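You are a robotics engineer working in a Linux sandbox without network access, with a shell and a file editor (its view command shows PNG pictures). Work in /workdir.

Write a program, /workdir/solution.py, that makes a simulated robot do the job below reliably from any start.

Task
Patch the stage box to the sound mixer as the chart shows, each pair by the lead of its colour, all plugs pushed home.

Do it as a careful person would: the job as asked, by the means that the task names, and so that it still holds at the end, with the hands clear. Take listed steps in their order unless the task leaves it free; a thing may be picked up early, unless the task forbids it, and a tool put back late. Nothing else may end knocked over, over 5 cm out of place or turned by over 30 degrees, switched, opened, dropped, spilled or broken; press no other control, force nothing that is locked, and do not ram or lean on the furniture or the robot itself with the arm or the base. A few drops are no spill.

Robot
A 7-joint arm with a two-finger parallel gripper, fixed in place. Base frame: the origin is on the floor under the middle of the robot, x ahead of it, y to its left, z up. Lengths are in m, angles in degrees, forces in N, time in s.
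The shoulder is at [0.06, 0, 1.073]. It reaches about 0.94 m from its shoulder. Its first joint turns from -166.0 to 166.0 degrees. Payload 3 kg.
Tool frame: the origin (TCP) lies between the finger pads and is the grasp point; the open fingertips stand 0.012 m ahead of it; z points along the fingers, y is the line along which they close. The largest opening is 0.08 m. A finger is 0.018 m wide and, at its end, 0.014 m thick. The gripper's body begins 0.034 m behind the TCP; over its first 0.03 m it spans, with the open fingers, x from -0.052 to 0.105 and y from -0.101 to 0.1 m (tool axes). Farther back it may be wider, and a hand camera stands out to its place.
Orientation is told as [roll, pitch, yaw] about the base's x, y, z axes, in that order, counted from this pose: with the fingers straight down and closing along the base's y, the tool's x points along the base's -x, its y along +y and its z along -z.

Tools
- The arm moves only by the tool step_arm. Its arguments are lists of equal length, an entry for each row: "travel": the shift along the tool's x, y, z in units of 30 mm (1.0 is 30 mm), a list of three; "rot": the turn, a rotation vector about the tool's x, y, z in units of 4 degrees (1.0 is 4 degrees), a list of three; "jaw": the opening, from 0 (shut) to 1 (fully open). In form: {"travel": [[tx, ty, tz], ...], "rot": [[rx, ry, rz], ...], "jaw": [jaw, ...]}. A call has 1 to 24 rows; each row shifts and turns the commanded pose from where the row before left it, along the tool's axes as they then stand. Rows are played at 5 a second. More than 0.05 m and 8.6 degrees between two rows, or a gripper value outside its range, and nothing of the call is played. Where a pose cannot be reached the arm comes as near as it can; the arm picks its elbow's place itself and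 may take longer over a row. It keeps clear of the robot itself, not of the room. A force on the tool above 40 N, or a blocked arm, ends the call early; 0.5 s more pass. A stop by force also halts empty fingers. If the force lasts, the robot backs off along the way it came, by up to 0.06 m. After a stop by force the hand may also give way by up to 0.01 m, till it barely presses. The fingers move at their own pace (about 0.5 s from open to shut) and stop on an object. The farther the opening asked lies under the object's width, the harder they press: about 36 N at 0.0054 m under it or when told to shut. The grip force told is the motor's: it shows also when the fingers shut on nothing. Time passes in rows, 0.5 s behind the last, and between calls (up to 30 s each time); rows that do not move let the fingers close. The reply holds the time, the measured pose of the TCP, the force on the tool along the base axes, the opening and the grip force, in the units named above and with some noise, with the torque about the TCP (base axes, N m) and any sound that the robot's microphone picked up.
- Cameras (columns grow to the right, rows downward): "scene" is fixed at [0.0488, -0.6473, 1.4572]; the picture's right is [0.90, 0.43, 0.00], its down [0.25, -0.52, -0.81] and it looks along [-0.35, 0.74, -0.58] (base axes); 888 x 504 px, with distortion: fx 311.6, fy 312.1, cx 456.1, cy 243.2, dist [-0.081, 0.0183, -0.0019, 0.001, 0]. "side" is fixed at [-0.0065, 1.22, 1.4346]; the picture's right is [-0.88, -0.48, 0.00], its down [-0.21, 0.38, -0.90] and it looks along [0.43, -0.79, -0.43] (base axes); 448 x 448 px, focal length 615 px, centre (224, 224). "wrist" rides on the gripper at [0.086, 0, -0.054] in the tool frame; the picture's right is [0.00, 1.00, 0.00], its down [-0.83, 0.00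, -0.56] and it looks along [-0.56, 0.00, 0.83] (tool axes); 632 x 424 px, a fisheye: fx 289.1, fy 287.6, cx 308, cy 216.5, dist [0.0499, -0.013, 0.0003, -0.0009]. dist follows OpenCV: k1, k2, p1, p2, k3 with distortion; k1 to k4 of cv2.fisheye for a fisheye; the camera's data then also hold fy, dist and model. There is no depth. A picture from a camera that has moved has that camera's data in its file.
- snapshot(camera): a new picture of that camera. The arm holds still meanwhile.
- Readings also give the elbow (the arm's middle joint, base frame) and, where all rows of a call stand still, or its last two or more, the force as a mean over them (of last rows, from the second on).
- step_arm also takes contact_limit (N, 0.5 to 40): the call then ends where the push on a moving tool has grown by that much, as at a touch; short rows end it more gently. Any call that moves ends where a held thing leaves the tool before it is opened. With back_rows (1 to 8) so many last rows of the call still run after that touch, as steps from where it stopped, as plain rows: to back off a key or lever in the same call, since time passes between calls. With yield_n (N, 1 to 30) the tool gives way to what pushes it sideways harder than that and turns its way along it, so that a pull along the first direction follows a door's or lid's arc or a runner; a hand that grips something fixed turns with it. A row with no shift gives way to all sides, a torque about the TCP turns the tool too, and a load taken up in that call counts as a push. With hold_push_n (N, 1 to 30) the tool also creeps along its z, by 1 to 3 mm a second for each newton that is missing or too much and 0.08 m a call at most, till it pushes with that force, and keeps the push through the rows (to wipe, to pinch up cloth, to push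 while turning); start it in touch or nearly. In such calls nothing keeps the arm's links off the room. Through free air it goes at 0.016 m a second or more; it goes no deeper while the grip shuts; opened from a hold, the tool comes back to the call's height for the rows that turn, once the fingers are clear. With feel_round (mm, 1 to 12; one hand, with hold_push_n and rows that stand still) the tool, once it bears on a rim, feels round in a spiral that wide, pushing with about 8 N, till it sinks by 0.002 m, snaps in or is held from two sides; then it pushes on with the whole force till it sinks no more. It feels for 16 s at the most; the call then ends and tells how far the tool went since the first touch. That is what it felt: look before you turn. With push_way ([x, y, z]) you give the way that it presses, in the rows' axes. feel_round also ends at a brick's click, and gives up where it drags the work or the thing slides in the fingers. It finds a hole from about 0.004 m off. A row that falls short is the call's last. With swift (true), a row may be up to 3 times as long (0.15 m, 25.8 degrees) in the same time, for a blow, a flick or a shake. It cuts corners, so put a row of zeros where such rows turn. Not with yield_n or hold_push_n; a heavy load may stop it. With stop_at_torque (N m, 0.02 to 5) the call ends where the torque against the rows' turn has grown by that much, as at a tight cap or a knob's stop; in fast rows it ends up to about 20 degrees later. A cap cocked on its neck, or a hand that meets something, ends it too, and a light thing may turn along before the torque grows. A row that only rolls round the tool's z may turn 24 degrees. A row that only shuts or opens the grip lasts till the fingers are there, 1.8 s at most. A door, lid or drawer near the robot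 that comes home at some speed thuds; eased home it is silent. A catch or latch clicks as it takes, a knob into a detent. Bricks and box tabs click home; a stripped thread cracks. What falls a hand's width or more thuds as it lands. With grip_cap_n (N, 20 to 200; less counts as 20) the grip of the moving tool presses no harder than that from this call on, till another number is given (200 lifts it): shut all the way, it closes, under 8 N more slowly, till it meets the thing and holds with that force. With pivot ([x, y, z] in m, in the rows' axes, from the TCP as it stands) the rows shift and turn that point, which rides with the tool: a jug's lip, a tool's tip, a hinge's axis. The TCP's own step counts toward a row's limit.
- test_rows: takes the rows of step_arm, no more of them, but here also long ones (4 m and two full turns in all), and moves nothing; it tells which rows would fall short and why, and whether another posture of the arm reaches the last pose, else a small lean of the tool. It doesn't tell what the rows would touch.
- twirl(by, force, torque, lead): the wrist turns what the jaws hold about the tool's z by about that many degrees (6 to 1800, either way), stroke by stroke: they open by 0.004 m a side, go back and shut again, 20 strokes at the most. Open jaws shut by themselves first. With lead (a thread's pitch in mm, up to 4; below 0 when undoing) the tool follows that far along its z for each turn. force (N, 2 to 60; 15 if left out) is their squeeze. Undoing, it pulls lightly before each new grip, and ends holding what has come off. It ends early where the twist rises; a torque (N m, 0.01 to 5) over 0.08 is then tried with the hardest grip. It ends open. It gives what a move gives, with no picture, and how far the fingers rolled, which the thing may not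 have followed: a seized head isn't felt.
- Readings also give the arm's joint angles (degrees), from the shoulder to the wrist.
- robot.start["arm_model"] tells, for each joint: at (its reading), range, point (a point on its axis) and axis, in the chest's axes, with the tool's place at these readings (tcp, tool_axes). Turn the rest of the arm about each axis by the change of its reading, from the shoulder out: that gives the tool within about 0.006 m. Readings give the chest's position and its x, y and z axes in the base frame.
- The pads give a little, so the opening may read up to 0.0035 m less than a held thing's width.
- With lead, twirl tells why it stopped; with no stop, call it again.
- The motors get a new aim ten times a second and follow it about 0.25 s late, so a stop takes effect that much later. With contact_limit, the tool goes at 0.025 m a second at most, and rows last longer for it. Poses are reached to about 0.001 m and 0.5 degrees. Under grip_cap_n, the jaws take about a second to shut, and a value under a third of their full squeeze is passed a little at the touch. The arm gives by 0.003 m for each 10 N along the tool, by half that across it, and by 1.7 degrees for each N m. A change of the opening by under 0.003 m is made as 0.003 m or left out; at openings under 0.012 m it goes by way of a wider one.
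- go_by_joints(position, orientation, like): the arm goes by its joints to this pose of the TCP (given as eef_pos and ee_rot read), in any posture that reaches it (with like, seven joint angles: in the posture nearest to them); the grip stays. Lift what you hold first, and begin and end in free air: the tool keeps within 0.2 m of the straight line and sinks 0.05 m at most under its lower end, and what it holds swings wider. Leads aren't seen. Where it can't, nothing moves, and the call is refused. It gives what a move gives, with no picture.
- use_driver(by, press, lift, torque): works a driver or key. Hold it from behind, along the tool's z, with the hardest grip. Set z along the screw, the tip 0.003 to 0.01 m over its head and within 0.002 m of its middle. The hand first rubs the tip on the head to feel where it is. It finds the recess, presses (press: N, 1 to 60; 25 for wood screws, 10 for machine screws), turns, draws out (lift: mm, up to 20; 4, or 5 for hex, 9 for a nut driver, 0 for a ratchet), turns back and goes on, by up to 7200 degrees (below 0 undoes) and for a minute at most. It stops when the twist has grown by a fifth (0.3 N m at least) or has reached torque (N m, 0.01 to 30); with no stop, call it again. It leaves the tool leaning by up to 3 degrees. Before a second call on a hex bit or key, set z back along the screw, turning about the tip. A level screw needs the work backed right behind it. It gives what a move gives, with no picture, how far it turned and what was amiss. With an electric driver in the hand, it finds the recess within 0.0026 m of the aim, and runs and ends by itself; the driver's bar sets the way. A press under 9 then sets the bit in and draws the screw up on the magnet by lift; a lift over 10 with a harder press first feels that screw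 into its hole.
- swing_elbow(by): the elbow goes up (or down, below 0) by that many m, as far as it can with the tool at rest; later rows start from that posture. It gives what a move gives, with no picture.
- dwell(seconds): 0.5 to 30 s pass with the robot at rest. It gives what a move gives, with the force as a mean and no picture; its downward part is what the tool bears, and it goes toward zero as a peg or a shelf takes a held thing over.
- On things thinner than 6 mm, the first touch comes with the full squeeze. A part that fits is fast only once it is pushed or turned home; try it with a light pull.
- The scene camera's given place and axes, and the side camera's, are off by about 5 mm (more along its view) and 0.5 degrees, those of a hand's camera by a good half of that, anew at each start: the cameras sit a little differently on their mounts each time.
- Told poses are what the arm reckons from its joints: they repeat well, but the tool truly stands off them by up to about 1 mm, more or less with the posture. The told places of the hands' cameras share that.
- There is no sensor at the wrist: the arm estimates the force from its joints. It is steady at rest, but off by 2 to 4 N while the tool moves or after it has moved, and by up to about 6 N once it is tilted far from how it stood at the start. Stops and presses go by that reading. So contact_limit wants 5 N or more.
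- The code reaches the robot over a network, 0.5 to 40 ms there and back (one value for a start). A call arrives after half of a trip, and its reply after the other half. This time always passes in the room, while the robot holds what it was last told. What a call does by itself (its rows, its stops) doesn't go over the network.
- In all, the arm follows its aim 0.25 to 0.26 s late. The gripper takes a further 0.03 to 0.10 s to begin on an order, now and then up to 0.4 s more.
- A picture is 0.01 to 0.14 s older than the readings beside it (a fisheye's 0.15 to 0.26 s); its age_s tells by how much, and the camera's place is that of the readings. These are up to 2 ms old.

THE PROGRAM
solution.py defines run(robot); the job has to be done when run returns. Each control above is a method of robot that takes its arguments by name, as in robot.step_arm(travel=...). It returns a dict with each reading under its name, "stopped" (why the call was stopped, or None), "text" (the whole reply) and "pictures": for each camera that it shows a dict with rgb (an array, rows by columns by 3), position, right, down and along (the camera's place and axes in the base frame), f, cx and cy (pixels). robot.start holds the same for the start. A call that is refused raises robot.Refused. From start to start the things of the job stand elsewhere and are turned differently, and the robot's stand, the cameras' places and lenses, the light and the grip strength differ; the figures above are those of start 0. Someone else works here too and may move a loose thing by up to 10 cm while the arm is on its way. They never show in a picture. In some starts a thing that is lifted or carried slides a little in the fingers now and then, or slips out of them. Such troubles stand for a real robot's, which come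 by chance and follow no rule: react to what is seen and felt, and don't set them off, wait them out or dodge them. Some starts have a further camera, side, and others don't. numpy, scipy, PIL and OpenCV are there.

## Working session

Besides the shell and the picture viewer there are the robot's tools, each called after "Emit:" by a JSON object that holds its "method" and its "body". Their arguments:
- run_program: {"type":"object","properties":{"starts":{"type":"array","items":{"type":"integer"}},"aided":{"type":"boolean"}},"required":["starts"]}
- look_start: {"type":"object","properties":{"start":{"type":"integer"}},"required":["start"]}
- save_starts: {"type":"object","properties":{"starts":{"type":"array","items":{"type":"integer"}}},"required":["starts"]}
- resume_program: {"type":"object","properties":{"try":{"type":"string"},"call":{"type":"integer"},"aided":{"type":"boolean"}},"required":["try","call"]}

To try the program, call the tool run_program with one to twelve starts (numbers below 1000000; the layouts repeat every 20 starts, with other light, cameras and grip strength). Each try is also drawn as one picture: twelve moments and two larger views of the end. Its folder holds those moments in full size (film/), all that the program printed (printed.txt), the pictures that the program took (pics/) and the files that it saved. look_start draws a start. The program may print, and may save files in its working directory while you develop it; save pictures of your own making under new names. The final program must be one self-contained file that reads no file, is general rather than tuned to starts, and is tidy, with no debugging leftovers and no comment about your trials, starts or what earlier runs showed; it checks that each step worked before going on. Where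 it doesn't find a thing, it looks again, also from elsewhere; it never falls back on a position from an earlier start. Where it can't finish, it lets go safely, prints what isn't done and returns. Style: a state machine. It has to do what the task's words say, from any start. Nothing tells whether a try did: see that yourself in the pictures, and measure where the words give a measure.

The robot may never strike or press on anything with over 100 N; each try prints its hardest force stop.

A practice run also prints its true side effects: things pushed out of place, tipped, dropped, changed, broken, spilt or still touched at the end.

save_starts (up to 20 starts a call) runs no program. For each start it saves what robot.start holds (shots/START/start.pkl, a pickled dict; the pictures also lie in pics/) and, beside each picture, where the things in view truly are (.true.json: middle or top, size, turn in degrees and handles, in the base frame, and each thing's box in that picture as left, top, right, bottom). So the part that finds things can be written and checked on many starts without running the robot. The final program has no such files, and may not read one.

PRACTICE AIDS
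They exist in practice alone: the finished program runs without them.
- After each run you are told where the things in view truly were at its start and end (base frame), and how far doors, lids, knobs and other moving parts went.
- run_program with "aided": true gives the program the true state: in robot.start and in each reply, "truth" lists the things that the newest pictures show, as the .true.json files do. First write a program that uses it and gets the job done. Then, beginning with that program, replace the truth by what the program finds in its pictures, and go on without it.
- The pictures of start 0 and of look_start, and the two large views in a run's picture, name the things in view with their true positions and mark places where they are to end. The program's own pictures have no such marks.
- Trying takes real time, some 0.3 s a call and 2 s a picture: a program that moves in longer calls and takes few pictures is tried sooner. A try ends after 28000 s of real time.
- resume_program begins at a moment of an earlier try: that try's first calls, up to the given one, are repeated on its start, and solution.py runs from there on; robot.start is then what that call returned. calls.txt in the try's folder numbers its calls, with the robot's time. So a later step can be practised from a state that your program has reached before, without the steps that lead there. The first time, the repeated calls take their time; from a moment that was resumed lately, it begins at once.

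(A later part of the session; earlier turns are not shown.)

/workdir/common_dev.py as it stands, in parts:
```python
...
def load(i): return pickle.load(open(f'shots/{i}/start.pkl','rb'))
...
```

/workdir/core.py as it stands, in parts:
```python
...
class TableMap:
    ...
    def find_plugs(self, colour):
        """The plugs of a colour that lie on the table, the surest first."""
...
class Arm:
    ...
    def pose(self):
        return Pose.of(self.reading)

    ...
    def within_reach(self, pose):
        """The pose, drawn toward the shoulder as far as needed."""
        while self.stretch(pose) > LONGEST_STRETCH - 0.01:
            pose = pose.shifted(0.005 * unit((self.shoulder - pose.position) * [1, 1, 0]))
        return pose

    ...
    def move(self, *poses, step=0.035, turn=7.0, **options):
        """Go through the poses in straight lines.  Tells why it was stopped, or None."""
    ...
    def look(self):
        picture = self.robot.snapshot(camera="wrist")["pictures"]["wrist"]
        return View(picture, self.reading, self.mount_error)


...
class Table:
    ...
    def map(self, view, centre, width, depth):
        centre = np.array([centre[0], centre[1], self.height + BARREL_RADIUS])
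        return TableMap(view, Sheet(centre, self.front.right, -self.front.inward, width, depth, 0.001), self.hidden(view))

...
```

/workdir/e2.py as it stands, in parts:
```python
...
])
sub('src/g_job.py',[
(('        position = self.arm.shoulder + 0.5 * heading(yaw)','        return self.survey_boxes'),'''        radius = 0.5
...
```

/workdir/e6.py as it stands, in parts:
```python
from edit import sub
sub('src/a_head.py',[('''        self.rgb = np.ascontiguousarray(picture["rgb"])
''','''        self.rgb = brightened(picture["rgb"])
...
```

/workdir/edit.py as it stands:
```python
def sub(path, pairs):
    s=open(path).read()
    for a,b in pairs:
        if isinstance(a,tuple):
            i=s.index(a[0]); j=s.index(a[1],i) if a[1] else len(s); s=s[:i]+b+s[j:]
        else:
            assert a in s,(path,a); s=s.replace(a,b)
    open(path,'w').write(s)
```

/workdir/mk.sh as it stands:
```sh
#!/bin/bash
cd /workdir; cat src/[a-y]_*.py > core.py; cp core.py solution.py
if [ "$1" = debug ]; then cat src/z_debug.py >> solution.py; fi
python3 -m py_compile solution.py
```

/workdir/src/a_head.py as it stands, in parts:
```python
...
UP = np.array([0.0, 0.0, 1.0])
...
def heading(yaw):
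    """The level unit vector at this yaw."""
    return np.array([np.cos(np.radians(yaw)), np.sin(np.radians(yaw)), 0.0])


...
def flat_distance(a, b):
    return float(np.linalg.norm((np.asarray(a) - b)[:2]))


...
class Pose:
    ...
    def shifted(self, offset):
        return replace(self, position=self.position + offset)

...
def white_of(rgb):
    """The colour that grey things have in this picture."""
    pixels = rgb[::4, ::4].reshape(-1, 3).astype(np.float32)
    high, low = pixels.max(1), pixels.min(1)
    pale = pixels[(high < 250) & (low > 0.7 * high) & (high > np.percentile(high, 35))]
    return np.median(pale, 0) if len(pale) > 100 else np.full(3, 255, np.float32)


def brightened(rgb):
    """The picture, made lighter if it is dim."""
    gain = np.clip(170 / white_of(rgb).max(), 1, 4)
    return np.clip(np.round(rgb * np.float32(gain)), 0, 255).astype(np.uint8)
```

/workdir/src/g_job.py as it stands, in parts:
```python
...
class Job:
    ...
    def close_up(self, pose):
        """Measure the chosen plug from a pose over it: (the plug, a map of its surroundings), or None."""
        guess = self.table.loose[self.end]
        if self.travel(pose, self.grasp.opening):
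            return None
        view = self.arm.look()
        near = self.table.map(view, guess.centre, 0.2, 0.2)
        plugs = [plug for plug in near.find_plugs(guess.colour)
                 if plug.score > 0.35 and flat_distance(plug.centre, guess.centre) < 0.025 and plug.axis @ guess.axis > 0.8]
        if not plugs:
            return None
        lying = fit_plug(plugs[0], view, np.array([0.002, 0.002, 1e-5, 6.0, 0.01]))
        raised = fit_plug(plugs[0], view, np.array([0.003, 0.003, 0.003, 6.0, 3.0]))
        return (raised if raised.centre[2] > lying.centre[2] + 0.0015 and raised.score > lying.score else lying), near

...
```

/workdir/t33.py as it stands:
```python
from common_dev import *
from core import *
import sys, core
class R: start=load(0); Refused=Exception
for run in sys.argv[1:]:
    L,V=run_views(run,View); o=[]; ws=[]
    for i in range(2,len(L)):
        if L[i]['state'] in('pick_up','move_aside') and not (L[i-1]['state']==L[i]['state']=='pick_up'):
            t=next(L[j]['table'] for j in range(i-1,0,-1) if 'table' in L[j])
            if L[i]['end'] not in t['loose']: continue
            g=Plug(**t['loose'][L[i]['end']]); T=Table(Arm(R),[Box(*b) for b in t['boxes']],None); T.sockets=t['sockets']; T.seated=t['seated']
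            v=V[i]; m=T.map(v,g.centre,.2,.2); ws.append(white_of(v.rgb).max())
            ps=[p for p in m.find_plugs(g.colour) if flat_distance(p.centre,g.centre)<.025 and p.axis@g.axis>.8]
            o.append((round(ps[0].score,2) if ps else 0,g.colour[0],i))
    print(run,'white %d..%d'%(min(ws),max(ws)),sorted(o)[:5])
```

```bash
cd /workdir; cat > e7.py <<'E'
from edit import sub
sub('src/a_head.py',[('''    """The picture, made lighter if it is dim."""
    gain = np.clip(170 / white_of(rgb).max(), 1, 4)
''','''    """The picture, made lighter if it is dim, but not so far that its colours wash out."""
    gain = np.clip(min(170 / white_of(rgb).max(), 250 / (np.percentile(rgb.max(-1), 99) + 1)), 1, 4)
''')])
sub('src/g_job.py',[(('''        view = self.arm.look()
        near = self.table.map''','''        lying = fit_plug'''),'''        for offset in (None, 0.04 * UP, 0.03 * UP - 0.04 * heading(pose.yaw)):
            if offset is not None:
                self.arm.move(self.arm.within_reach(pose.shifted(offset)), step=0.015)
            view = self.arm.look()
            near = self.table.map(view, guess.centre, 0.2, 0.2)
            plugs = [plug for plug in near.find_plugs(guess.colour) if plug.score > 0.35
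                     and flat_distance(plug.centre, guess.centre) < 0.025 and plug.axis @ guess.axis > 0.8]
            if plugs:
                break
        else:
            return None
''')])
E
PYTHONPATH=. python3 e7.py; ./mk.sh debug; python3 t33.py 033_start212; for r in 033_start207 033_start206 030_start62 033_start209 032_start208; do echo "== $r"; grep -B9 -A8 "^put_back" runs/$r/trace.txt | cut -c1-200; done; grep -B8 -A8 "40 N\|F\[.*stop=stopped.*force on the tool" runs/033_start201/trace.txt | grep -A12 "^press" | cut -c1-220 | head -40
```

```text
033_start212 white 137..170 [(0.71, 'y', 94), (0.82, 'y', 19), (0.88, 'g', 136), (0.88, 'w', 43), (0.89, 'w', 58)]
== 033_start207
  descend True miss[-0.5, -0.0, -1.0] F[0.3, -0.1, 3.0]
  call377 t538 {'grip_cap_n': 200} F[0.3, -0.4, 2.8] op0.0127 rot[-0.1, -4.0, -62.7] heard=None stop=None 
  pic 65
  fit green d[0.0, -0.1, -0.1] yaw-0.2 slope0.4 z0.8277 s0.88
carry ('green', 1) call379 t542
aim ('green', 1) call381 t550
  pic 66
  fit green d[2.4, 0.3, -1.0] yaw0.5 slope0.8 z0.7787 s0.88
  held [-3.2, 0.2, 12.1] [-0.9987  0.006   0.0509] hole [-25.2, 31.5, -0.1]
put_back ('green', 1) call382 t550
let_go ('green', 1) call385 t558
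scan  call387 t561
  pic 67
  pic 68
   r0:0.91(-364,25,76) o1:0.94(384,178,-78) y0:0.94(-364,234,93) g1:0.98(228,178,-106) g0:0.94(-326,107,86) b1:0.82(328,68,-69)
choose  call394 t573
pick_up ('green', 1) call394 t573
  pic 69
--
  descend True miss[0.2, -0.6, -0.9] F[-0.3, -1.4, 1.8]
  call632 t906 {'grip_cap_n': 200} F[-1.0, -0.6, 2.2] op0.0125 rot[0.3, -4.1, 129.3] heard=None stop=None 
  pic 106
  fit red d[0.8, 0.1, -1.0] yaw-0.2 slope0.1 z0.8272 s0.92
carry ('red', 0) call634 t910
aim ('red', 0) call636 t917
  pic 107
  fit red d[0.4, -0.2, -0.5] yaw0.8 slope1.3 z0.7790 s0.89
  held [-2.6, -0.1, 12.3] [-0.999   0.0093  0.0445] hole [337.6, -384.7, 0.4]
put_back ('red', 0) call637 t917
let_go ('red', 0) call640 t925
scan  call642 t928
  pic 108
  pic 109
   r0:0.94(-378,116,84)
choose  call649 t940
pick_up ('red', 0) call649 t940
  pic 110
== 033_start206
choose  call520 t730
pick_up ('yellow', 0) call520 t730
  pic 90
  fit yellow d[-2.0, 0.1, -0.0] yaw1.6 slope-0.0 z0.7480 s0.79
  fit yellow d[-0.7, 0.1, -1.2] yaw1.4 slope-1.3 z0.7467 s0.80
  descend True miss[-1.0, -0.9, -0.8] F[-1.9, -0.1, -0.7]
  call526 t741 {'grip_cap_n': 200} F[-1.9, -0.2, -0.2] op0.0123 rot[-0.2, -3.8, 129.5] heard=None stop=None 
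  pic 91
  fit yellow d[3.0, -0.1, -1.3] yaw-0.1 slope0.8 z0.8288 s0.86
put_back ('yellow', 0) call528 t745
let_go ('yellow', 0) call531 t750
scan  call533 t754
  pic 92
  pic 93
   r0:0.93(-362,63,72) o1:0.93(392,192,-98) y0:0.94(-389,133,75)
choose  call540 t765
pick_up ('yellow', 0) call540 t765
  pic 94
== 030_start62
choose  call130 t192
pick_up ('yellow', 1) call130 t192
  pic 26
  fit yellow d[-2.0, 1.1, -0.0] yaw-3.4 slope-0.0 z0.7472 s0.92
  fit yellow d[-3.0, 1.1, 1.3] yaw-3.2 slope-1.7 z0.7485 s0.92
  descend True miss[0.2, -0.1, -2.1] F[-1.4, -1.5, 5.9]
  call136 t204 {'grip_cap_n': 200} F[-0.9, 0.0, 7.2] op0.0126 rot[0.5, -4.0, -55.6] heard=None stop=None 
  pic 27
  fit yellow d[-0.6, -0.0, -0.1] yaw-0.5 slope-2.0 z0.8257 s0.94
put_back ('yellow', 1) call138 t208
  call141 t213 {'contact_limit': 7} F[0.4, 0.5, 3.0] op0.0126 rot[0.5, -3.9, -55.6] heard=None stop=stopped in row 7: the force on the tool changed by as much as was asked; the commanded pose now lies
let_go ('yellow', 1) call141 t213
scan  call143 t217
  pic 28
  pic 29
   r1:0.95(172,108,-95) r0:0.94(-389,59,83) o1:0.95(391,150,-76) y1:1.00(158,195,-108) y0:0.95(-396,175,86) g0:0.96(-280,19,85) g1:0.94(283,48,-91) b0:0.99(-187,136,82) b1:0.96(372,188,-93) w0:0.97(-1
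choose  call150 t229
pick_up ('yellow', 1) call150 t229
== 033_start209
   r1:1.00(215,130,-89) r0:0.92(-347,128,86) o1:1.00(210,201,-91) o0:0.97(-351,189,89) y0:1.00(-215,212,91) y1:0.97(348,204,-89) g1:0.98(222,46,-84) g0:0.96(-338,60,88) b0:1.00(-224,151,91) b1:0.98(33
choose  call54 t60
move_aside ('yellow', 0) call54 t60
  pic 16
  fit yellow d[0.9, -3.0, 0.0] yaw4.3 slope0.0 z0.7475 s0.79
  fit yellow d[0.3, 1.3, 5.3] yaw1.2 slope-3.5 z0.7528 s0.82
  place ('yellow', 0) DRAW_OUT grasp op0.044 yaw1 lean-0 roll0 room46.0 -> ([-385.2, 229.3], 2) 0.4s
  descend True miss[0.2, 0.1, 0.2] F[0.3, -0.1, 0.1]
  call61 t73 {'grip_cap_n': 20} F[0.2, -0.1, 0.1] op0.0 rot[0.2, 0.0, 46.3] heard=None stop=None 
put_back ('yellow', 0) call61 t73
let_go ('yellow', 0) call61 t73
scan  call63 t76
  pic 17
  pic 18
   r1:0.98(215,130,-89) r0:0.90(-348,128,87) o1:1.00(211,201,-91) o0:0.95(-351,190,88) y0:0.99(-216,212,93) y1:0.97(347,204,-89) g1:0.98(222,46,-85) g0:0.96(-338,60,89) b0:1.00(-225,151,91) b1:0.98(33
choose  call70 t86
move_aside ('yellow', 0) call70 t86
  pic 19
== 032_start208
   r0:0.97(-357,110,90) o1:0.94(402,177,-88) y0:0.96(-370,214,88) g0:0.95(-345,33,84) g1:0.92(213,72,-82) b1:0.96(337,56,-70) w1:0.79(379,5,-77)
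choose  call324 t459
move_aside ('green', 1) call324 t459
  pic 58
  fit green d[0.4, -0.6, -0.0] yaw-4.4 slope-0.0 z0.7482 s0.94
  fit green d[0.3, -0.7, 0.1] yaw-4.1 slope-0.6 z0.7483 s0.94
  place ('green', 1) MAKE_ROOM grasp op0.044 yaw7 lean-0 roll0 room20.7 -> ([207.1, 143.9], -6) 0.2s
  descend True miss[0.7, 0.7, -1.3] F[2.5, 0.0, 0.3]
  call331 t470 {'grip_cap_n': 20} F[2.3, -1.7, 1.8] op0.0 rot[0.1, -0.1, 52.6] heard=None stop=None 
put_back ('green', 1) call331 t470
let_go ('green', 1) call331 t470
scan  call333 t474
  pic 59
  pic 60
   r0:0.97(-357,110,89) o1:0.95(402,177,-88) y0:0.96(-369,214,88) g0:0.95(-353,32,88) g1:0.92(201,75,-78) b1:0.96(336,56,-70) w1:0.93(379,5,-76)
choose  call340 t485
move_aside ('green', 1) call340 t485
  pic 61
press ('yellow', 1) call192 t283
  descend True miss[-1.3, 0.2, 0.3] F[-1.4, -1.4, 2.3]
  push from 0.0 way 14.6 most 14 stiff True: 0.4/4 0.4/7 0.5/10 0.5/14 0.6/16 grip 0.0
  call202 t294 {} F[-2.3, 1.2, 1.8] op0.0098 rot[-0.2, -3.4, 37.8] heard=None stop=stopped in row 2: the force on the tool passed its limit at 40 N (the readings are from after the stop); the commanded pose is now the me
  stroke 12.1 heard=
release ('yellow', 1) call203 t295
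check ('yellow', 1) call205 t298
  pic 36
  track [[-1.4, -6.2], [-1.5, -0.1]]
  pic 37
  fit yellow d[-2.8, -1.0, -0.0] yaw-0.1 slope-0.2 z0.7808 s0.94
  fit yellow d[5.9, -1.0, 0.1] yaw-0.2 slope-0.2 z0.7809 s0.94
--
```

```bash
cd /workdir; for f in runs/025*/trace.txt runs/03*/trace.txt; do awk -v f=$f '/^[a-z_]+ /{s=$0} /left the tool/{print f, s, substr($0,1,110)}' $f; done | cut -c1-220; echo; grep -h "track \[\|track None" runs/03[23]*/trace.txt | awk '{gsub(/[][,]/," "); m=0; for(i=2;i<=NF;i++){v=$i<0?-$i:$i; if(v>m)m=v}; if(m>4||$2=="None")print}'; grep -c "^unhook" runs/03*/trace.txt | grep -v ":0"; grep -h "contact_limit': 7.5" runs/03[23]*/trace.txt | cut -c1-200 | head -20
```

```text
runs/025_start47/trace.txt move_aside ('blue', 1) call524 t687   call532 t702 {} F[-0.2, -1.5, -0.3] op0.0114 rot[0.0, 0.2, 60.3] heard=None stop=stopped in row 8: the held 
runs/025_start53/trace.txt move_aside ('orange', 1) call49 t55   call57 t70 {} F[-0.1, 0.7, 1.1] op0.0193 rot[0.4, -0.1, 44.7] heard=None stop=stopped in row 15: the held th
runs/025_start55/trace.txt move_aside ('green', 1) call347 t467   call356 t484 {'grip_cap_n': 20} F[1.1, 2.4, -0.1] op0.0 rot[-3.3, 19.9, -145.1] heard=None stop=stopped in r
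runs/025_start55/trace.txt move_aside ('green', 1) call824 t1156   call834 t1173 {} F[-2.0, 2.5, 0.5] op0.0046 rot[-0.1, -0.1, 4.9] heard=None stop=stopped in row 3: the held 
runs/033_start201/trace.txt move_aside ('yellow', 0) call139 t194   call151 t222 {'contact_limit': 7} F[-0.8, 0.3, -0.4] op0.0093 rot[-0.1, 0.2, 46.2] heard=None stop=stopped i

  track   2.8  -0.2    2.5  -11.1  
  track   -1.4  -6.2    -1.5  -0.1  
  track   -1.9  -11.0    -2.2  -0.5  
  track   -3.5  -7.3    -3.7  0.6  
  track   -2.2  -11.2    -2.5  -0.7  
  track   -3.5  -11.3    -3.8  -0.4  
  track   -2.7  -12.6    -3.0  -0.9  
  track   -2.8  -9.7    -3.1  0.4  
  track   -2.9  -9.6    -3.2  -0.0  
  call182 t260 {'contact_limit': 7.5} F[1.1, -0.1, 0.6] op0.0224 rot[0.1, -3.5, 45.7] heard=None stop=stopped in row 4: the force on the tool changed by as much as was asked; the commanded pose now li
  call687 t974 {'contact_limit': 7.5} F[-5.7, -4.2, -4.4] op0.0227 rot[-0.2, -2.4, 46.9] heard=None stop=None 
  call648 t906 {'contact_limit': 7.5} F[-1.6, -5.2, 0.0] op0.0217 rot[-0.1, -4.4, 5.3] heard=None stop=stopped in row 3: the force on the tool changed by as much as was asked; the commanded pose now l
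  call480 t672 {'contact_limit': 7.5} F[0.1, -1.8, -1.0] op0.0226 rot[-0.1, -2.4, 33.1] heard=None stop=stopped in row 2: the force on the tool changed by as much as was asked; the commanded pose now 
  call102 t133 {'contact_limit': 7.5} F[-4.2, -0.6, 0.0] op0.0228 rot[0.2, -2.7, 43.1] heard=None stop=stopped in row 2: the force on the tool changed by as much as was asked; the commanded pose now l
  call287 t401 {'contact_limit': 7.5} F[-2.5, -2.8, -0.2] op0.0228 rot[-0.1, -4.0, 55.8] heard=None stop=stopped in row 2: the force on the tool changed by as much as was asked; the commanded pose now
  call417 t585 {'contact_limit': 7.5} F[-3.8, -3.5, -0.3] op0.0228 rot[0.2, -4.2, 43.1] heard=None stop=stopped in row 3: the force on the tool changed by as much as was asked; the commanded pose now 
  call428 t619 {'contact_limit': 7.5} F[-2.5, -0.9, 1.6] op0.0218 rot[-0.1, -7.3, 38.5] heard=None stop=stopped in row 2: the force on the tool changed by as much as was asked; the commanded pose now 
  call429 t622 {'contact_limit': 7.5} F[-2.6, -1.0, -1.4] op0.0217 rot[-0.4, -4.5, 36.6] heard=None stop=stopped in row 2: the force on the tool changed by as much as was asked; the commanded pose now
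  call491 t713 {'contact_limit': 7.5} F[-2.0, -2.7, 0.1] op0.0217 rot[-0.6, -4.5, 51.6] heard=None stop=stopped in row 3: the force on the tool changed by as much as was asked; the commanded pose now 
  call279 t393 {'contact_limit': 7.5} F[-3.3, -2.7, -0.3] op0.0224 rot[0.0, -4.0, 51.6] heard=None stop=stopped in row 3: the force on the tool changed by as much as was asked; the commanded pose now 
```

```bash
cd /workdir; cat > t34.py <<'E'
from common_dev import *
from core import *
import sys
for d in sorted(glob.glob('runs/01[34]*')+glob.glob('runs/025*')+glob.glob('runs/03*')):
    L=pickle.load(open(d+'/log.pkl','rb')); prev=None; o=[]
    for i,l in enumerate(L):
        if not l.get('truth'): continue
        cur=[(t['name'],np.array(t.get('middle',t.get('top')))) for t in l['truth'] if 'plug' in t['name']]
        if prev is None: known={}; prev=1
        for n,p in cur:
            ks=known.setdefault(n,[])
            busy=l['end'] and l['end'][0] in n
            ds=[np.linalg.norm(p-q) for q,_ in ks]
            if len(ks)<2 and (not ds or min(ds)>0.25): ks.append((p,i)); continue
            k=int(np.argmin(ds)); q,j=ks[k]
            touched=any(L[m]['end'] and L[m]['end'][0] in n and L[m]['state'] not in('scan',) for m in range(max(j-1,0),i+1))
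            if ds[k]>0.02 and not touched: o.append((n,j+1,i+1,round(ds[k]*1000),l['end']))
            ks[k]=(p,i)
    if o: print(d[5:],o)
E
python3 t34.py | cut -c1-400
```

```text
Traceback (most recent call last):
  File "/workdir/t34.py", line 13, in <module>
    ds=[np.linalg.norm(p-q) for q,_ in ks]
                       ~^~
TypeError: unsupported operand type(s) for -: 'NoneType' and 'NoneType'
```

```bash
cd /workdir; python3 - <<'E'
import pickle
L=pickle.load(open('runs/033_start201/log.pkl','rb')); print(L[14]['truth'][:3]); print({t['name'] for l in L if l['truth'] for t in l['truth']})
E
```

```text
[{'name': 'red lead', 'centre': [0.278, 0.461, 0.743], 'corners': [[0.455, 0.275, 0.747], [0.455, 0.275, 0.747], [0.102, 0.649, 0.747], [0.102, 0.649, 0.747]], 'top_z': 0.747}, {'name': 'red plug', 'centre': [0.08, 0.673, 0.747], 'size': [0.014, 0.014, 0.07], 'yaw': -137.0, 'tilt': 90, 'foot_top_z': [0.739, 0.755]}, {'name': 'red plug', 'centre': [0.477, 0.251, 0.747], 'size': [0.014, 0.014, 0.07], 'yaw': 44.0, 'tilt': 90, 'foot_top_z': [0.739, 0.755]}]
{'white lead', 'red plug', 'white plug', 'blue lead', 'yellow plug', 'blue plug', 'green lead', 'red lead', 'orange lead', 'green plug', 'yellow lead'}
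```

```bash
cd /workdir; sed -i "s/t.get('middle',t.get('top'))/t['centre']/" t34.py; python3 t34.py | cut -c1-420
```

```text
013_start21 [('white plug', 64, 64, 226, ('white', 1)), ('white plug', 64, 65, 226, ('green', 1)), ('white plug', 65, 65, 226, ('green', 1)), ('white plug', 65, 66, 226, ('green', 1)), ('white plug', 66, 66, 226, ('green', 1)), ('white plug', 66, 67, 226, ('green', 1)), ('white plug', 67, 67, 226, ('green', 1)), ('white plug', 67, 68, 226, ('green', 1)), ('white plug', 68, 68, 226, ('green', 1)), ('white plug', 68, 6
013_start25 [('white plug', 64, 64, 217, ('white', 1)), ('white plug', 64, 65, 217, ('green', 1)), ('white plug', 65, 65, 217, ('green', 1)), ('white plug', 65, 66, 217, ('green', 1)), ('white plug', 66, 66, 217, ('green', 1)), ('white plug', 66, 67, 217, ('green', 1)), ('white plug', 67, 67, 217, ('green', 1)), ('white plug', 67, 68, 217, ('green', 1)), ('white plug', 68, 68, 217, ('green', 1)), ('white plug', 68, 6
013_start27 [('white plug', 25, 26, 58, ('orange', 1)), ('blue plug', 28, 29, 24, ('orange', 0)), ('white plug', 28, 29, 58, ('orange', 0)), ('yellow plug', 32, 33, 30, ('orange', 0)), ('green plug', 62, 63, 33, ('white', 1)), ('white plug', 66, 66, 230, ('white', 1)), ('white plug', 66, 67, 230, ('green', 1)), ('white plug', 67, 67, 230, ('green', 1)), ('white plug', 67, 68, 230, ('green', 1)), ('white plug', 68, 68
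013_start28 [('green plug', 60, 61, 23, ('white', 1)), ('white plug', 64, 64, 228, ('white', 1)), ('white plug', 64, 65, 228, ('green', 1)), ('white plug', 65, 65, 228, ('green', 1)), ('white plug', 65, 66, 228, ('green', 1)), ('white plug', 66, 66, 228, ('green', 1)), ('white plug', 66, 67, 228, ('green', 1)), ('white plug', 67, 67, 228, ('green', 1)), ('white plug', 67, 68, 228, ('green', 1)), ('white plug', 68, 68
013_start29 [('yellow plug', 27, 28, 21, ('orange', 0)), ('white plug', 58, 58, 226, ('white', 1)), ('white plug', 58, 59, 226, ('green', 1)), ('white plug', 59, 59, 226, ('green', 1)), ('white plug', 59, 60, 226, ('green', 1)), ('white plug', 60, 60, 226, ('green', 1)), ('white plug', 60, 61, 226, ('green', 1)), ('white plug', 61, 61, 226, ('green', 1)), ('white plug', 61, 62, 226, ('green', 1)), ('white plug', 62, 
013_start30 [('white plug', 64, 64, 217, ('white', 1)), ('white plug', 64, 65, 217, ('green', 1)), ('white plug', 65, 65, 217, ('green', 1)), ('white plug', 65, 66, 217, ('green', 1)), ('white plug', 66, 66, 217, ('green', 1)), ('white plug', 66, 67, 217, ('green', 1)), ('white plug', 67, 67, 217, ('green', 1)), ('white plug', 67, 68, 217, ('green', 1)), ('white plug', 68, 68, 217, ('green', 1)), ('white plug', 68, 6
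013_start31 [('white plug', 64, 64, 214, ('white', 1)), ('white plug', 64, 65, 214, ('green', 1)), ('white plug', 65, 65, 214, ('green', 1)), ('white plug', 65, 66, 214, ('green', 1)), ('white plug', 66, 66, 214, ('green', 1)), ('white plug', 66, 67, 214, ('green', 1)), ('white plug', 67, 67, 214, ('green', 1)), ('white plug', 67, 68, 214, ('green', 1)), ('white plug', 68, 68, 214, ('green', 1)), ('white plug', 68, 6
014_start32 [('yellow plug', 29, 30, 29, ('orange', 0)), ('green plug', 59, 60, 35, ('white', 1)), ('white plug', 63, 63, 218, ('white', 1)), ('white plug', 63, 64, 218, ('green', 1)), ('white plug', 64, 64, 218, ('green', 1)), ('white plug', 64, 65, 218, ('green', 1)), ('white plug', 65, 65, 218, ('green', 1)), ('white plug', 65, 66, 218, ('green', 1)), ('white plug', 66, 66, 218, ('green', 1)), ('white plug', 66, 6
014_start33 [('green plug', 32, 33, 28, ('yellow', 1)), ('green plug', 33, 34, 23, ('yellow', 1)), ('green plug', 69, 70, 36, ('white', 1)), ('white plug', 73, 73, 208, ('white', 1)), ('white plug', 73, 74, 208, ('green', 1)), ('white plug', 74, 74, 208, ('green', 1)), ('white plug', 74, 75, 208, ('green', 1)), ('white plug', 75, 75, 208, ('green', 1)), ('white plug', 75, 76, 208, ('green', 1)), ('white plug', 76, 76
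014_start34 [('white plug', 67, 67, 210, ('white', 1)), ('white plug', 67, 68, 210, ('green', 0)), ('white plug', 68, 68, 210, ('green', 0)), ('white plug', 68, 69, 210, ('green', 0)), ('white plug', 69, 69, 210, ('green', 0)), ('white plug', 69, 70, 210, ('green', 0)), ('white plug', 70, 70, 210, ('green', 0)), ('white plug', 70, 71, 211, ('green', 0)), ('white plug', 71, 71, 211, ('green', 0)), ('white plug', 71, 7
014_start35 [('yellow plug', 27, 28, 25, ('orange', 0)), ('white plug', 70, 70, 232, ('white', 1)), ('white plug', 70, 71, 232, ('green', 1)), ('white plug', 71, 71, 232, ('green', 1)), ('white plug', 71, 72, 232, ('green', 1)), ('white plug', 72, 72, 232, ('green', 1)), ('white plug', 72, 73, 232, ('green', 1)), ('white plug', 73, 73, 232, ('green', 1)), ('white plug', 73, 74, 232, ('green', 1)), ('white plug', 74, 
014_start36 [('yellow plug', 27, 28, 22, ('orange', 0)), ('white plug', 61, 61, 226, ('white', 1)), ('white plug', 61, 62, 226, ('green', 1)), ('white plug', 62, 62, 226, ('green', 1)), ('white plug', 62, 63, 226, ('green', 1)), ('white plug', 63, 63, 226, ('green', 1)), ('white plug', 63, 64, 226, ('green', 1)), ('white plug', 64, 64, 226, ('green', 1)), ('white plug', 64, 65, 226, ('green', 1)), ('white plug', 65, 
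014_start39 [('blue plug', 23, 24, 33, ('orange', 1)), ('blue plug', 23, 24, 25, ('orange', 1)), ('white plug', 67, 67, 222, ('white', 1)), ('white plug', 67, 68, 222, ('green', 1)), ('white plug', 68, 68, 222, ('green', 1)), ('white plug', 68, 69, 222, ('green', 1)), ('white plug', 69, 69, 222, ('green', 1)), ('white plug', 69, 70, 222, ('green', 1)), ('white plug', 70, 70, 222, ('green', 1)), ('white plug', 70, 71,
025_start47 [('white plug', 23, 24, 61, ('orange', 1)), ('blue plug', 26, 27, 22, ('orange', 0)), ('white plug', 26, 27, 58, ('orange', 0)), ('yellow plug', 30, 31, 27, ('orange', 0)), ('green plug', 62, 63, 46, ('white', 1)), ('green plug', 63, 64, 26, ('white', 1)), ('white plug', 66, 66, 232, ('white', 1)), ('white plug', 66, 67, 232, ('green', 1)), ('white plug', 67, 67, 232, ('green', 1)), ('white plug', 67, 68,
025_start53 [('green plug', 58, 59, 36, ('white', 1)), ('white plug', 62, 62, 207, ('white', 1)), ('white plug', 62, 63, 207, ('green', 1)), ('white plug', 63, 63, 207, ('green', 1)), ('white plug', 63, 64, 207, ('green', 1)), ('white plug', 64, 64, 207, ('green', 1)), ('white plug', 64, 65, 207, ('green', 1)), ('white plug', 65, 65, 207, ('green', 1)), ('white plug', 65, 66, 207, ('green', 1)), ('white plug', 66, 66
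025_start54 [('red plug', 74, 75, 76, ('green', 1)), ('white plug', 77, 78, 21, ('red', 1)), ('white plug', 88, 88, 211, ('white', 1)), ('white plug', 88, 89, 211, ('green', 1)), ('white plug', 89, 89, 211, ('green', 1)), ('white plug', 89, 90, 211, ('green', 1)), ('white plug', 90, 90, 211, ('green', 1)), ('white plug', 90, 91, 211, ('green', 1)), ('white plug', 91, 91, 211, ('green', 1)), ('white plug', 91, 92, 211
025_start55 [('yellow plug', 27, 28, 24, ('orange', 0)), ('white plug', 70, 70, 230, ('white', 1)), ('white plug', 70, 71, 230, ('green', 0)), ('white plug', 71, 71, 230, ('green', 0)), ('white plug', 71, 72, 230, ('green', 0)), ('white plug', 72, 72, 230, ('green', 0)), ('white plug', 72, 73, 230, ('green', 0)), ('white plug', 73, 73, 230, ('green', 0)), ('white plug', 73, 74, 230, ('green', 0)), ('white plug', 74, 
030_start60 [('green plug', 26, 27, 22, ('orange', 1)), ('white plug', 63, 63, 231, ('white', 1)), ('white plug', 63, 64, 231, ('green', 1)), ('white plug', 64, 64, 231, ('green', 1)), ('white plug', 64, 65, 231, ('green', 1)), ('white plug', 65, 65, 231, ('green', 1)), ('white plug', 65, 66, 231, ('green', 1)), ('white plug', 66, 66, 231, ('green', 1)), ('white plug', 66, 67, 231, ('green', 1)), ('white plug', 67, 6
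030_start62 [('white plug', 65, 65, 221, ('white', 1)), ('white plug', 65, 66, 221, ('green', 0)), ('white plug', 66, 66, 221, ('green', 0)), ('white plug', 66, 67, 221, ('green', 0)), ('white plug', 67, 67, 221, ('green', 0)), ('white plug', 67, 68, 221, ('green', 0)), ('white plug', 68, 68, 221, ('green', 0)), ('white plug', 68, 69, 221, ('green', 0)), ('white plug', 69, 69, 221, ('green', 0)), ('white plug', 69, 7
030_start75 [('yellow plug', 36, 37, 23, ('orange', 0))]
032_start208 [('white plug', 69, 69, 228, ('white', 1)), ('white plug', 69, 70, 228, ('green', 1)), ('white plug', 70, 70, 228, ('green', 1)), ('white plug', 70, 71, 228, ('green', 1)), ('white plug', 71, 71, 228, ('green', 1)), ('white plug', 71, 72, 228, ('green', 1)), ('white plug', 72, 72, 228, ('green', 1)), ('white plug', 72, 73, 228, ('green', 1)), ('white plug', 73, 73, 228, ('green', 1)), ('white plug', 73, 
032_start74 [('white plug', 71, 71, 212, ('white', 1)), ('white plug', 71, 72, 212, ('green', 1)), ('white plug', 72, 72, 212, ('green', 1)), ('white plug', 72, 73, 212, ('green', 1)), ('white plug', 73, 73, 212, ('green', 1)), ('white plug', 73, 74, 212, ('green', 1)), ('white plug', 74, 74, 212, ('green', 1)), ('white plug', 74, 75, 212, ('green', 1)), ('white plug', 75, 75, 212, ('green', 1)), ('white plug', 75, 7
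032_start75 [('yellow plug', 35, 36, 26, ('orange', 0)), ('green plug', 71, 72, 24, ('white', 1)), ('white plug', 75, 75, 232, ('white', 1)), ('white plug', 75, 76, 232, ('green', 1)), ('white plug', 76, 76, 232, ('green', 1)), ('white plug', 76, 77, 232, ('green', 1)), ('white plug', 77, 77, 232, ('green', 1)), ('white plug', 77, 78, 232, ('green', 1)), ('white plug', 78, 78, 232, ('green', 1)), ('white plug', 78, 7
033_start200 [('white plug', 66, 66, 231, ('white', 1)), ('white plug', 66, 67, 231, ('green', 1)), ('white plug', 67, 67, 231, ('green', 1)), ('white plug', 67, 68, 231, ('green', 1)), ('white plug', 68, 68, 231, ('green', 1)), ('white plug', 68, 69, 231, ('green', 1)), ('white plug', 69, 69, 231, ('green', 1)), ('white plug', 69, 70, 231, ('green', 1)), ('white plug', 70, 70, 231, ('green', 1)), ('white plug', 70, 
033_start201 [('white plug', 73, 73, 226, ('white', 1)), ('white plug', 73, 74, 226, ('green', 1)), ('white plug', 74, 74, 226, ('green', 1)), ('white plug', 74, 75, 226, ('green', 1)), ('white plug', 75, 75, 226, ('green', 1)), ('white plug', 75, 76, 226, ('green', 1)), ('white plug', 76, 76, 226, ('green', 1)), ('white plug', 76, 77, 226, ('green', 1)), ('white plug', 77, 77, 226, ('green', 1)), ('white plug', 77, 
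033_start203 [('white plug', 73, 73, 224, ('white', 1)), ('white plug', 73, 74, 224, ('green', 1)), ('white plug', 74, 74, 224, ('green', 1)), ('white plug', 74, 75, 224, ('green', 1)), ('white plug', 75, 75, 224, ('green', 1)), ('white plug', 75, 76, 224, ('green', 1)), ('white plug', 76, 76, 224, ('green', 1)), ('white plug', 76, 77, 224, ('green', 1)), ('white plug', 77, 77, 224, ('green', 1)), ('white plug', 77, 
033_start205 [('white plug', 63, 63, 217, ('white', 1)), ('white plug', 63, 64, 217, ('green', 1)), ('white plug', 64, 64, 217, ('green', 1)), ('white plug', 64, 65, 217, ('green', 1)), ('white plug', 65, 65, 217, ('green', 1)), ('white plug', 65, 66, 217, ('green', 1)), ('white plug', 66, 66, 217, ('green', 1)), ('white plug', 66, 67, 217, ('green', 1)), ('white plug', 67, 67, 217, ('green', 1)), ('white plug', 67, 
033_start206 [('white plug', 68, 68, 226, ('white', 1)), ('white plug', 68, 69, 226, ('green', 1)), ('white plug', 69, 69, 226, ('green', 1)), ('white plug', 69, 70, 226, ('green', 1)), ('white plug', 70, 70, 226, ('green', 1)), ('white plug', 70, 71, 226, ('green', 1)), ('white plug', 71, 71, 226, ('green', 1)), ('white plug', 71, 72, 226, ('green', 1)), ('white plug', 72, 72, 226, ('green', 1)), ('white plug', 72, 
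033_start207 [('blue plug', 25, 26, 30, ('orange', 1)), ('white plug', 25, 26, 73, ('orange', 1)), ('white plug', 28, 29, 60, ('orange', 0)), ('green plug', 59, 60, 41, ('white', 1)), ('white plug', 63, 63, 232, ('white', 1)), ('white plug', 63, 64, 232, ('green', 1)), ('white plug', 64, 64, 232, ('green', 1)), ('white plug', 64, 65, 232, ('green', 1)), ('white plug', 65, 65, 232, ('green', 1)), ('white plug', 65, 66
033_start209 [('yellow plug', 32, 33, 22, ('orange', 0)), ('white plug', 63, 63, 226, ('white', 1)), ('white plug', 63, 64, 226, ('green', 1)), ('white plug', 64, 64, 226, ('green', 1)), ('white plug', 64, 65, 226, ('green', 1)), ('white plug', 65, 65, 226, ('green', 1)), ('white plug', 65, 66, 226, ('green', 1)), ('white plug', 66, 66, 226, ('green', 1)), ('white plug', 66, 67, 226, ('green', 1)), ('white plug', 67,
033_start210 [('white plug', 68, 68, 217, ('white', 1)), ('white plug', 68, 69, 217, ('green', 1)), ('white plug', 69, 69, 217, ('green', 1)), ('white plug', 69, 70, 217, ('green', 1)), ('white plug', 70, 70, 217, ('green', 1)), ('white plug', 70, 71, 217, ('green', 1)), ('white plug', 71, 71, 217, ('green', 1)), ('white plug', 71, 72, 217, ('green', 1)), ('white plug', 72, 72, 216, ('green', 1)), ('white plug', 72, 
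033_start211 [('white plug', 68, 68, 213, ('white', 1)), ('white plug', 68, 69, 213, ('green', 1)), ('white plug', 69, 69, 213, ('green', 1)), ('white plug', 69, 70, 213, ('green', 1)), ('white plug', 70, 70, 213, ('green', 1)), ('white plug', 70, 71, 213, ('green', 1)), ('white plug', 71, 71, 213, ('green', 1)), ('white plug', 71, 72, 213, ('green', 1)), ('white plug', 72, 72, 213, ('green', 1)), ('white plug', 72, 
033_start212 [('yellow plug', 29, 30, 31, ('orange', 0)), ('green plug', 59, 60, 26, ('white', 1)), ('white plug', 63, 63, 219, ('white', 1)), ('white plug', 63, 64, 219, ('green', 1)), ('white plug', 64, 64, 219, ('green', 1)), ('white plug', 64, 65, 219, ('green', 1)), ('white plug', 65, 65, 219, ('green', 1)), ('white plug', 65, 66, 219, ('green', 1)), ('white plug', 66, 66, 219, ('green', 1)), ('white plug', 66, 
033_start213 [('green plug', 31, 32, 30, ('yellow', 1)), ('green plug', 59, 60, 23, ('white', 1)), ('white plug', 63, 63, 208, ('white', 1)), ('white plug', 63, 64, 208, ('green', 1)), ('white plug', 64, 64, 208, ('green', 1)), ('white plug', 64, 65, 208, ('green', 1)), ('white plug', 65, 65, 208, ('green', 1)), ('white plug', 65, 66, 208, ('green', 1)), ('white plug', 66, 66, 208, ('green', 1)), ('white plug', 66, 6
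033_start217 [('white plug', 72, 72, 231, ('white', 1)), ('white plug', 72, 73, 231, ('green', 1)), ('white plug', 73, 73, 231, ('green', 1)), ('white plug', 73, 74, 231, ('green', 1)), ('white plug', 74, 74, 231, ('green', 1)), ('white plug', 74, 75, 231, ('green', 1)), ('white plug', 75, 75, 231, ('green', 1)), ('white plug', 75, 76, 231, ('green', 1)), ('white plug', 76, 76, 231, ('green', 1)), ('white plug', 76, 
```

```bash
cd /workdir; cat mkres.py; grep -nE "^(scan|move_aside|pick_up|put_back)" runs/025_start55/trace.txt | awk '{print $1,$2,$3,$4,$5}' | sed -n 18,50p | tr '\n' ';'
```

```text
"""mkres.py RUN CALL [python expr of (name, job) to stop after]"""
import sys,zlib,base64,subprocess
subprocess.run(['./mk.sh','debug'])
from common_dev import *
import core
run,call=sys.argv[1],sys.argv[2]
d=glob.glob(f'runs/{run}*')[0]; lines=open(d+'/trace.txt').read().split('\n')
k=next(i for i,l in enumerate(lines) if l.startswith(f'scan  call{call} '))
i=[int(l.split()[1]) for l in lines[:k] if l.startswith('  pic ')][-1]
L,V=run_views(run,core.View)
t=L[i]['table']; t0=next(l['table'] for l in L[1:] if 'table' in l); s=[n for n in range(1,len(L)) if L[n]['state']=='survey_boxes']
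b0=[core.Box(*b) for b in t0['boxes']]; mount=L[i]['mount']; marks=[]
for n,b in zip((s[-1],s[-4]),b0):
    v=V[n]; v.correct(mount); marks.append(core.top_marks(v,b))
f=[n for n in range(1,len(L)) if L[n]['state']=='scan'][:2]; e=core.find_edge([V[n] for n in f],core.between(b0),0.18)
st=load(int(re.search(r'start(\d+)',d).group(1))%20); st={k:v for k,v in st.items() if k in('arm_model','chest axes','chest position')}
sh=st["chest position"]+np.array(st["chest axes"]).T@st["arm_model"]["point"][1]
S=dict(start=st,shoulder=sh,mount=mount,boxes=t['boxes'],marks=marks,sockets=t['sockets'],seated=t['seated'],edge=(e.middle,e.yaw))
open('solution.py','a').write(f"\nRESUME = {base64.b64encode(zlib.compress(pickle.dumps(S)))!r}\n"+(f"STOP_AFTER = lambda name, job: {sys.argv[3]}\n" if len(sys.argv)>3 else ''))
print(len(t['seated']),'seated')
190:pick_up ('blue', 0) call274 t356;213:scan call304 t394  ;218:move_aside ('green', 1) call311 t401;226:scan call322 t421  ;231:move_aside ('green', 1) call329 t433;239:scan call340 t456  ;244:move_aside ('green', 1) call347 t467;252:scan call358 t487  ;257:pick_up ('white', 1) call365 t498;280:scan call401 t541  ;286:pick_up ('green', 0) call408 t548;309:scan call439 t587  ;314:pick_up ('yellow', 0) call446 t595;344:scan call485 t642  ;350:move_aside ('green', 1) call492 t649;360:scan call509 t681  ;366:move_aside ('blue', 1) call516 t694;374:scan call527 t714  ;379:move_aside ('green', 1) call534 t723;388:scan call543 t741  ;398:pick_up ('blue', 1) call550 t750;412:put_back ('blue', 1) call564 t774;414:scan call568 t784  ;420:move_aside ('green', 1) call575 t795;428:scan call586 t817  ;434:pick_up ('blue', 1) call593 t827;458:scan call625 t869  ;464:pick_up ('red', 0) call632 t877;501:scan call674 t931  ;507:pick_up ('orange', 1) call681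 t938;521:put_back ('orange', 1) call695 t964;523:scan call699 t974  ;529:pick_up ('orange', 1) call706 t984;
```

```bash
cd /workdir; python3 mkres.py 025_start55 485
```

```text
8 seated
```

Emit:
{"method": "resume_program", "body": {"try": "025_start55", "call": 485, "aided": true}}

```text
start 55: the program ran to its end; ended at 926 s after 211 calls; force stops 0; side effects: none; picture: runs/034_start55/film.png
truly, at the start (base frame, m): red lead middle [0.383, 0.578, 0.744]; red plug middle [0.211, 0.811, 0.747], turned -144.0 degrees; red plug middle [0.588, 0.376, 0.747], turned 52.0 degrees; yellow lead middle [0.415, 0.315, 0.743]; yellow plug middle [0.215, 0.526, 0.747], turned -138.0 degrees; yellow plug middle [0.615, 0.106, 0.747], turned 46.0 degrees; green lead middle [0.38, 0.586, 0.743]; green plug middle [0.165, 0.78, 0.747], turned -133.0 degrees; green plug middle [0.61, 0.411, 0.747], turned 58.0 degrees; blue lead middle [0.411, 0.428, 0.743]; blue plug middle [0.198, 0.625, 0.747], turned 78.0 degrees; blue plug middle [0.594, 0.206, 0.747], turned -154.0 degrees; white lead middle [0.506, 0.387, 0.743]; white plug middle [0.321, 0.61, 0.747], turned -140.0 degrees; white plug middle [0.693, 0.167, 0.747], turned 37.0 degrees; orange lead middle [0.333, 0.435, 0.743]
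truly, at the end (base frame, m): red lead middle [0.345, 0.517, 0.757]; red plug middle [0.295, 0.722, 0.78], turned 135.0 degrees; red plug middle [0.564, 0.492, 0.78], turned 127.0 degrees; yellow lead middle [0.329, 0.509, 0.76]; yellow plug middle [0.324, 0.694, 0.78], turned -33.0 degrees; yellow plug middle [0.54, 0.524, 0.78], turned -68.0 degrees; green lead middle [0.39, 0.575, 0.752]; green plug middle [0.353, 0.666, 0.78], turned 142.0 degrees; green plug middle [0.584, 0.419, 0.747], turned -140.0 degrees; blue lead middle [0.413, 0.428, 0.76]; blue plug middle [0.382, 0.639, 0.78], turned -31.0 degrees; blue plug middle [0.636, 0.396, 0.78], turned -55.0 degrees; white lead middle [0.42, 0.418, 0.756]; white plug middle [0.411, 0.611, 0.78], turned -42.0 degrees; white plug middle [0.588, 0.459, 0.78], turned -54.0 degrees; orange lead middle [0.448, 0.378, 0.758]
Not done: the green lead is not home in the mixer.
mar0 r0 b1 mag1 pug1 o1 | pics 40 calls 211 cpu 23 track min 0.86 margin 0.33
```

```bash
cd /workdir; awk '/move_aside \(.green., 1\)/{f=1} f' runs/034_start55/trace.txt | grep -v "  pic\|  fit\|  gap" | cut -c1-200 | head -24;  grep -n "g1:" runs/034_start55/trace.txt | cut -c1-150 | head -12; grep -n "pic" runs/034_start55/trace.txt | wc -l; ls runs/034_start55/pics | head -3
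```

```text
move_aside ('green', 1) call116 t802
  place ('green', 1) MAKE_ROOM grasp op0.044 yaw6 lean18 roll-4 room-0.7 -> ([193.8, 162.6], -9) 0.2s
  descend True miss[-0.5, -0.0, -0.2] F[-0.2, 1.4, -0.1]
  call123 t814 {'grip_cap_n': 20} F[-0.3, 0.9, -0.7] op0.0292 rot[-4.1, -17.7, 54.4] heard=None stop=None 
  call125 t816 {'contact_limit': 7.5} F[0.9, 2.4, -6.9] op0.0292 rot[-3.9, -17.4, 54.3] heard=None stop=stopped in row 2: the force on the tool changed by as much as was asked; the commanded pose now 
  call126 t817 {'contact_limit': 7.5} F[2.5, 3.5, -6.5] op0.0292 rot[-3.9, -17.3, 54.3] heard=None stop=stopped in row 2: the force on the tool changed by as much as was asked; the commanded pose now 
put_back ('green', 1) call126 t817
  call127 t818 {} F[-4.4, -6.3, -5.7] op0.0292 rot[-3.9, -17.7, 54.5] heard=None stop=None 
  call128 t819 {} F[-7.6, -6.2, -11.6] op0.0292 rot[-4.0, -17.3, 54.7] heard=None stop=None 
  call129 t820 {'contact_limit': 7} F[-2.9, -1.0, -4.5] op0.0292 rot[-4.1, -17.4, 54.9] heard=None stop=stopped in row 3: the force on the tool changed by as much as was asked; the commanded pose now 
let_go ('green', 1) call129 t820
scan  call131 t824
   o1:0.96(371,234,-90) g1:0.80(151,32,-99)
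choose  call138 t834
pick_up ('orange', 1) call138 t834
  descend True miss[-0.6, 0.1, -0.2] F[-1.8, 1.5, -0.3]
  call144 t845 {'grip_cap_n': 200} F[-1.7, 1.5, -0.3] op0.0126 rot[-0.2, -4.1, -41.3] heard=None stop=None 
carry ('orange', 1) call146 t849
aim ('orange', 1) call148 t856
  held [-0.0, 0.2, 9.9] [-0.9967 -0.0018  0.0816] hole [-0.5, 0.7, 0.0]
insert ('orange', 1) call151 t858
  call153 t863 {'contact_limit': 15} F[-9.0, -7.3, 2.9] op0.0126 rot[0.1, -4.3, 37.0] heard=None stop=None 
  push from 20.4 way 13.1 most 19 stiff False: 0.8/12 2.2/11 3.4/10 5.1/10 6.3/10 7.3/10 8.7/11* 9.8/12 10.0/17 11.1/16 grip 23.2
release ('orange', 1) call163 t870
6:   r0:0.87(-372,-7,68) o1:0.95(383,234,-90) g1:0.85(145,36,-99) b1:1.00(292,181,-90)
19:   r0:0.92(-414,63,85) o1:0.95(384,234,-92) g1:0.88(145,36,-97) b1:1.00(293,181,-92)
54:   o1:0.95(383,233,-92) g1:0.84(146,33,-97) b1:1.00(292,181,-92)
85:   o1:0.96(371,234,-88) g1:0.86(146,34,-97)
104:   o1:0.96(371,234,-90) g1:0.80(151,32,-99)
133:   g1:0.75(151,32,-99)
138:   g1:0.75(152,31,-96)
143:   g1:0.75(149,31,-101)
148:   g1:0.75(151,32,-99)
43
536_wrist.json
536_wrist.png
540_wrist.json
```

View /workdir/runs/034_start55/film.png

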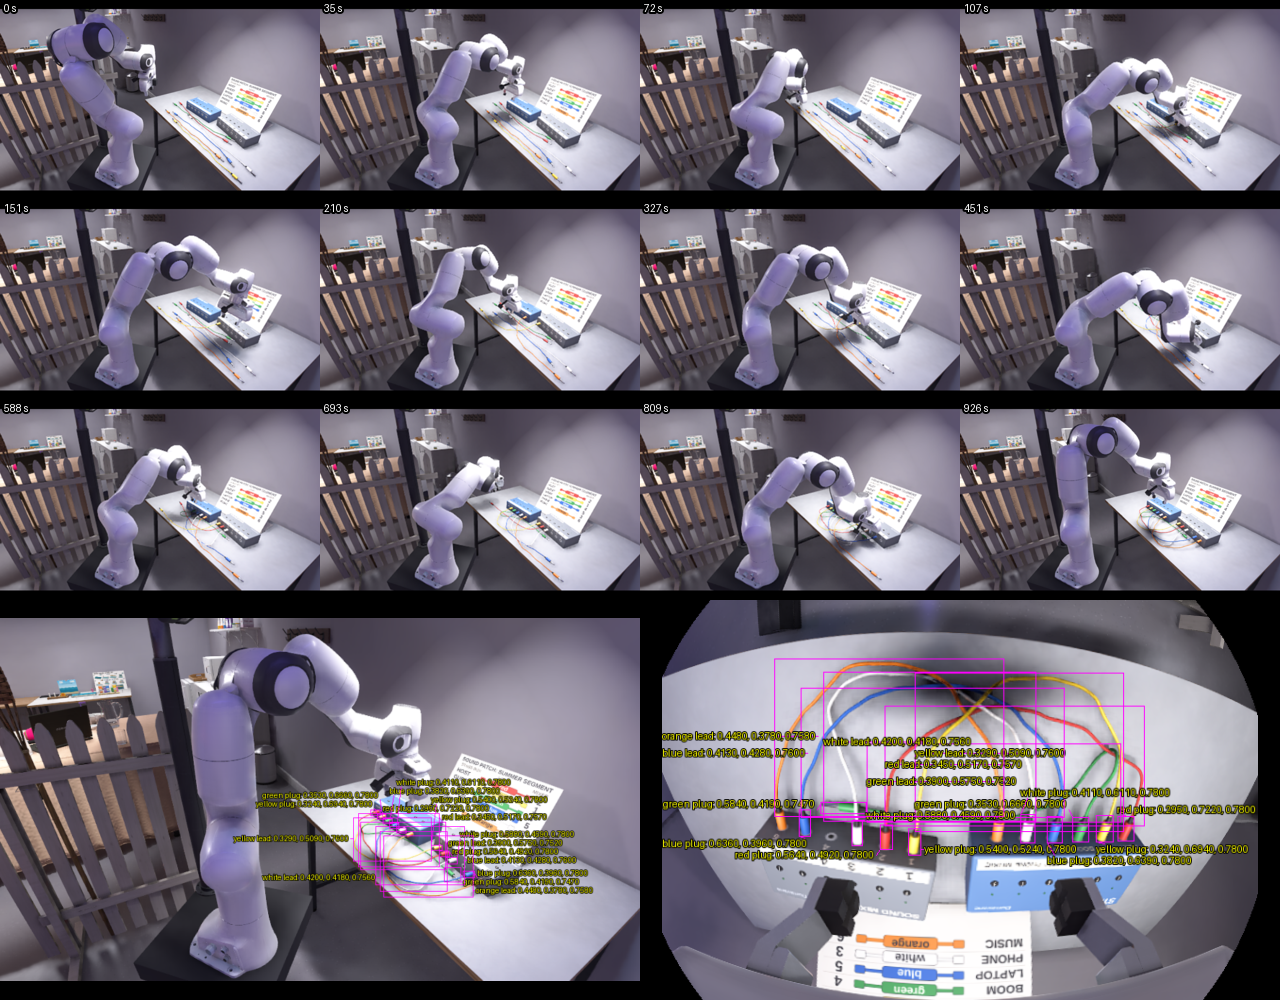

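```bash
cd /workdir; python3 - <<'E'
import pickle,glob,numpy as np
o=[]
for d in sorted(glob.glob('runs/01[34]*')+glob.glob('runs/025*')+glob.glob('runs/03[023]*')):
    if d.endswith('55'): continue
    L=pickle.load(open(d+'/log.pkl','rb'))
    f=[(np.linalg.norm(l['reading']['wrist_force']),l['state']) for i,l in enumerate(L) if l['state'] in('scan','move_aside','inspect','check') or (l['state']=='pick_up' and L[i-1]['state']!='pick_up')]
    if f: o.append((round(float(max(f)[0]),1),max(f)[1],d[5:]))
print(sorted(o)[::-1][:10])
E
```

```text
[(6.4, 'check', '033_start200'), (6.3, 'check', '030_start75'), (5.2, 'move_aside', '032_start75'), (4.8, 'scan', '025_start47'), (4.7, 'scan', '025_start54'), (4.6, 'move_aside', '032_start208'), (4.5, 'inspect', '014_start38'), (4.4, 'scan', '014_start32'), (4.4, 'pick_up', '013_start21'), (4.2, 'pick_up', '033_start213')]
```

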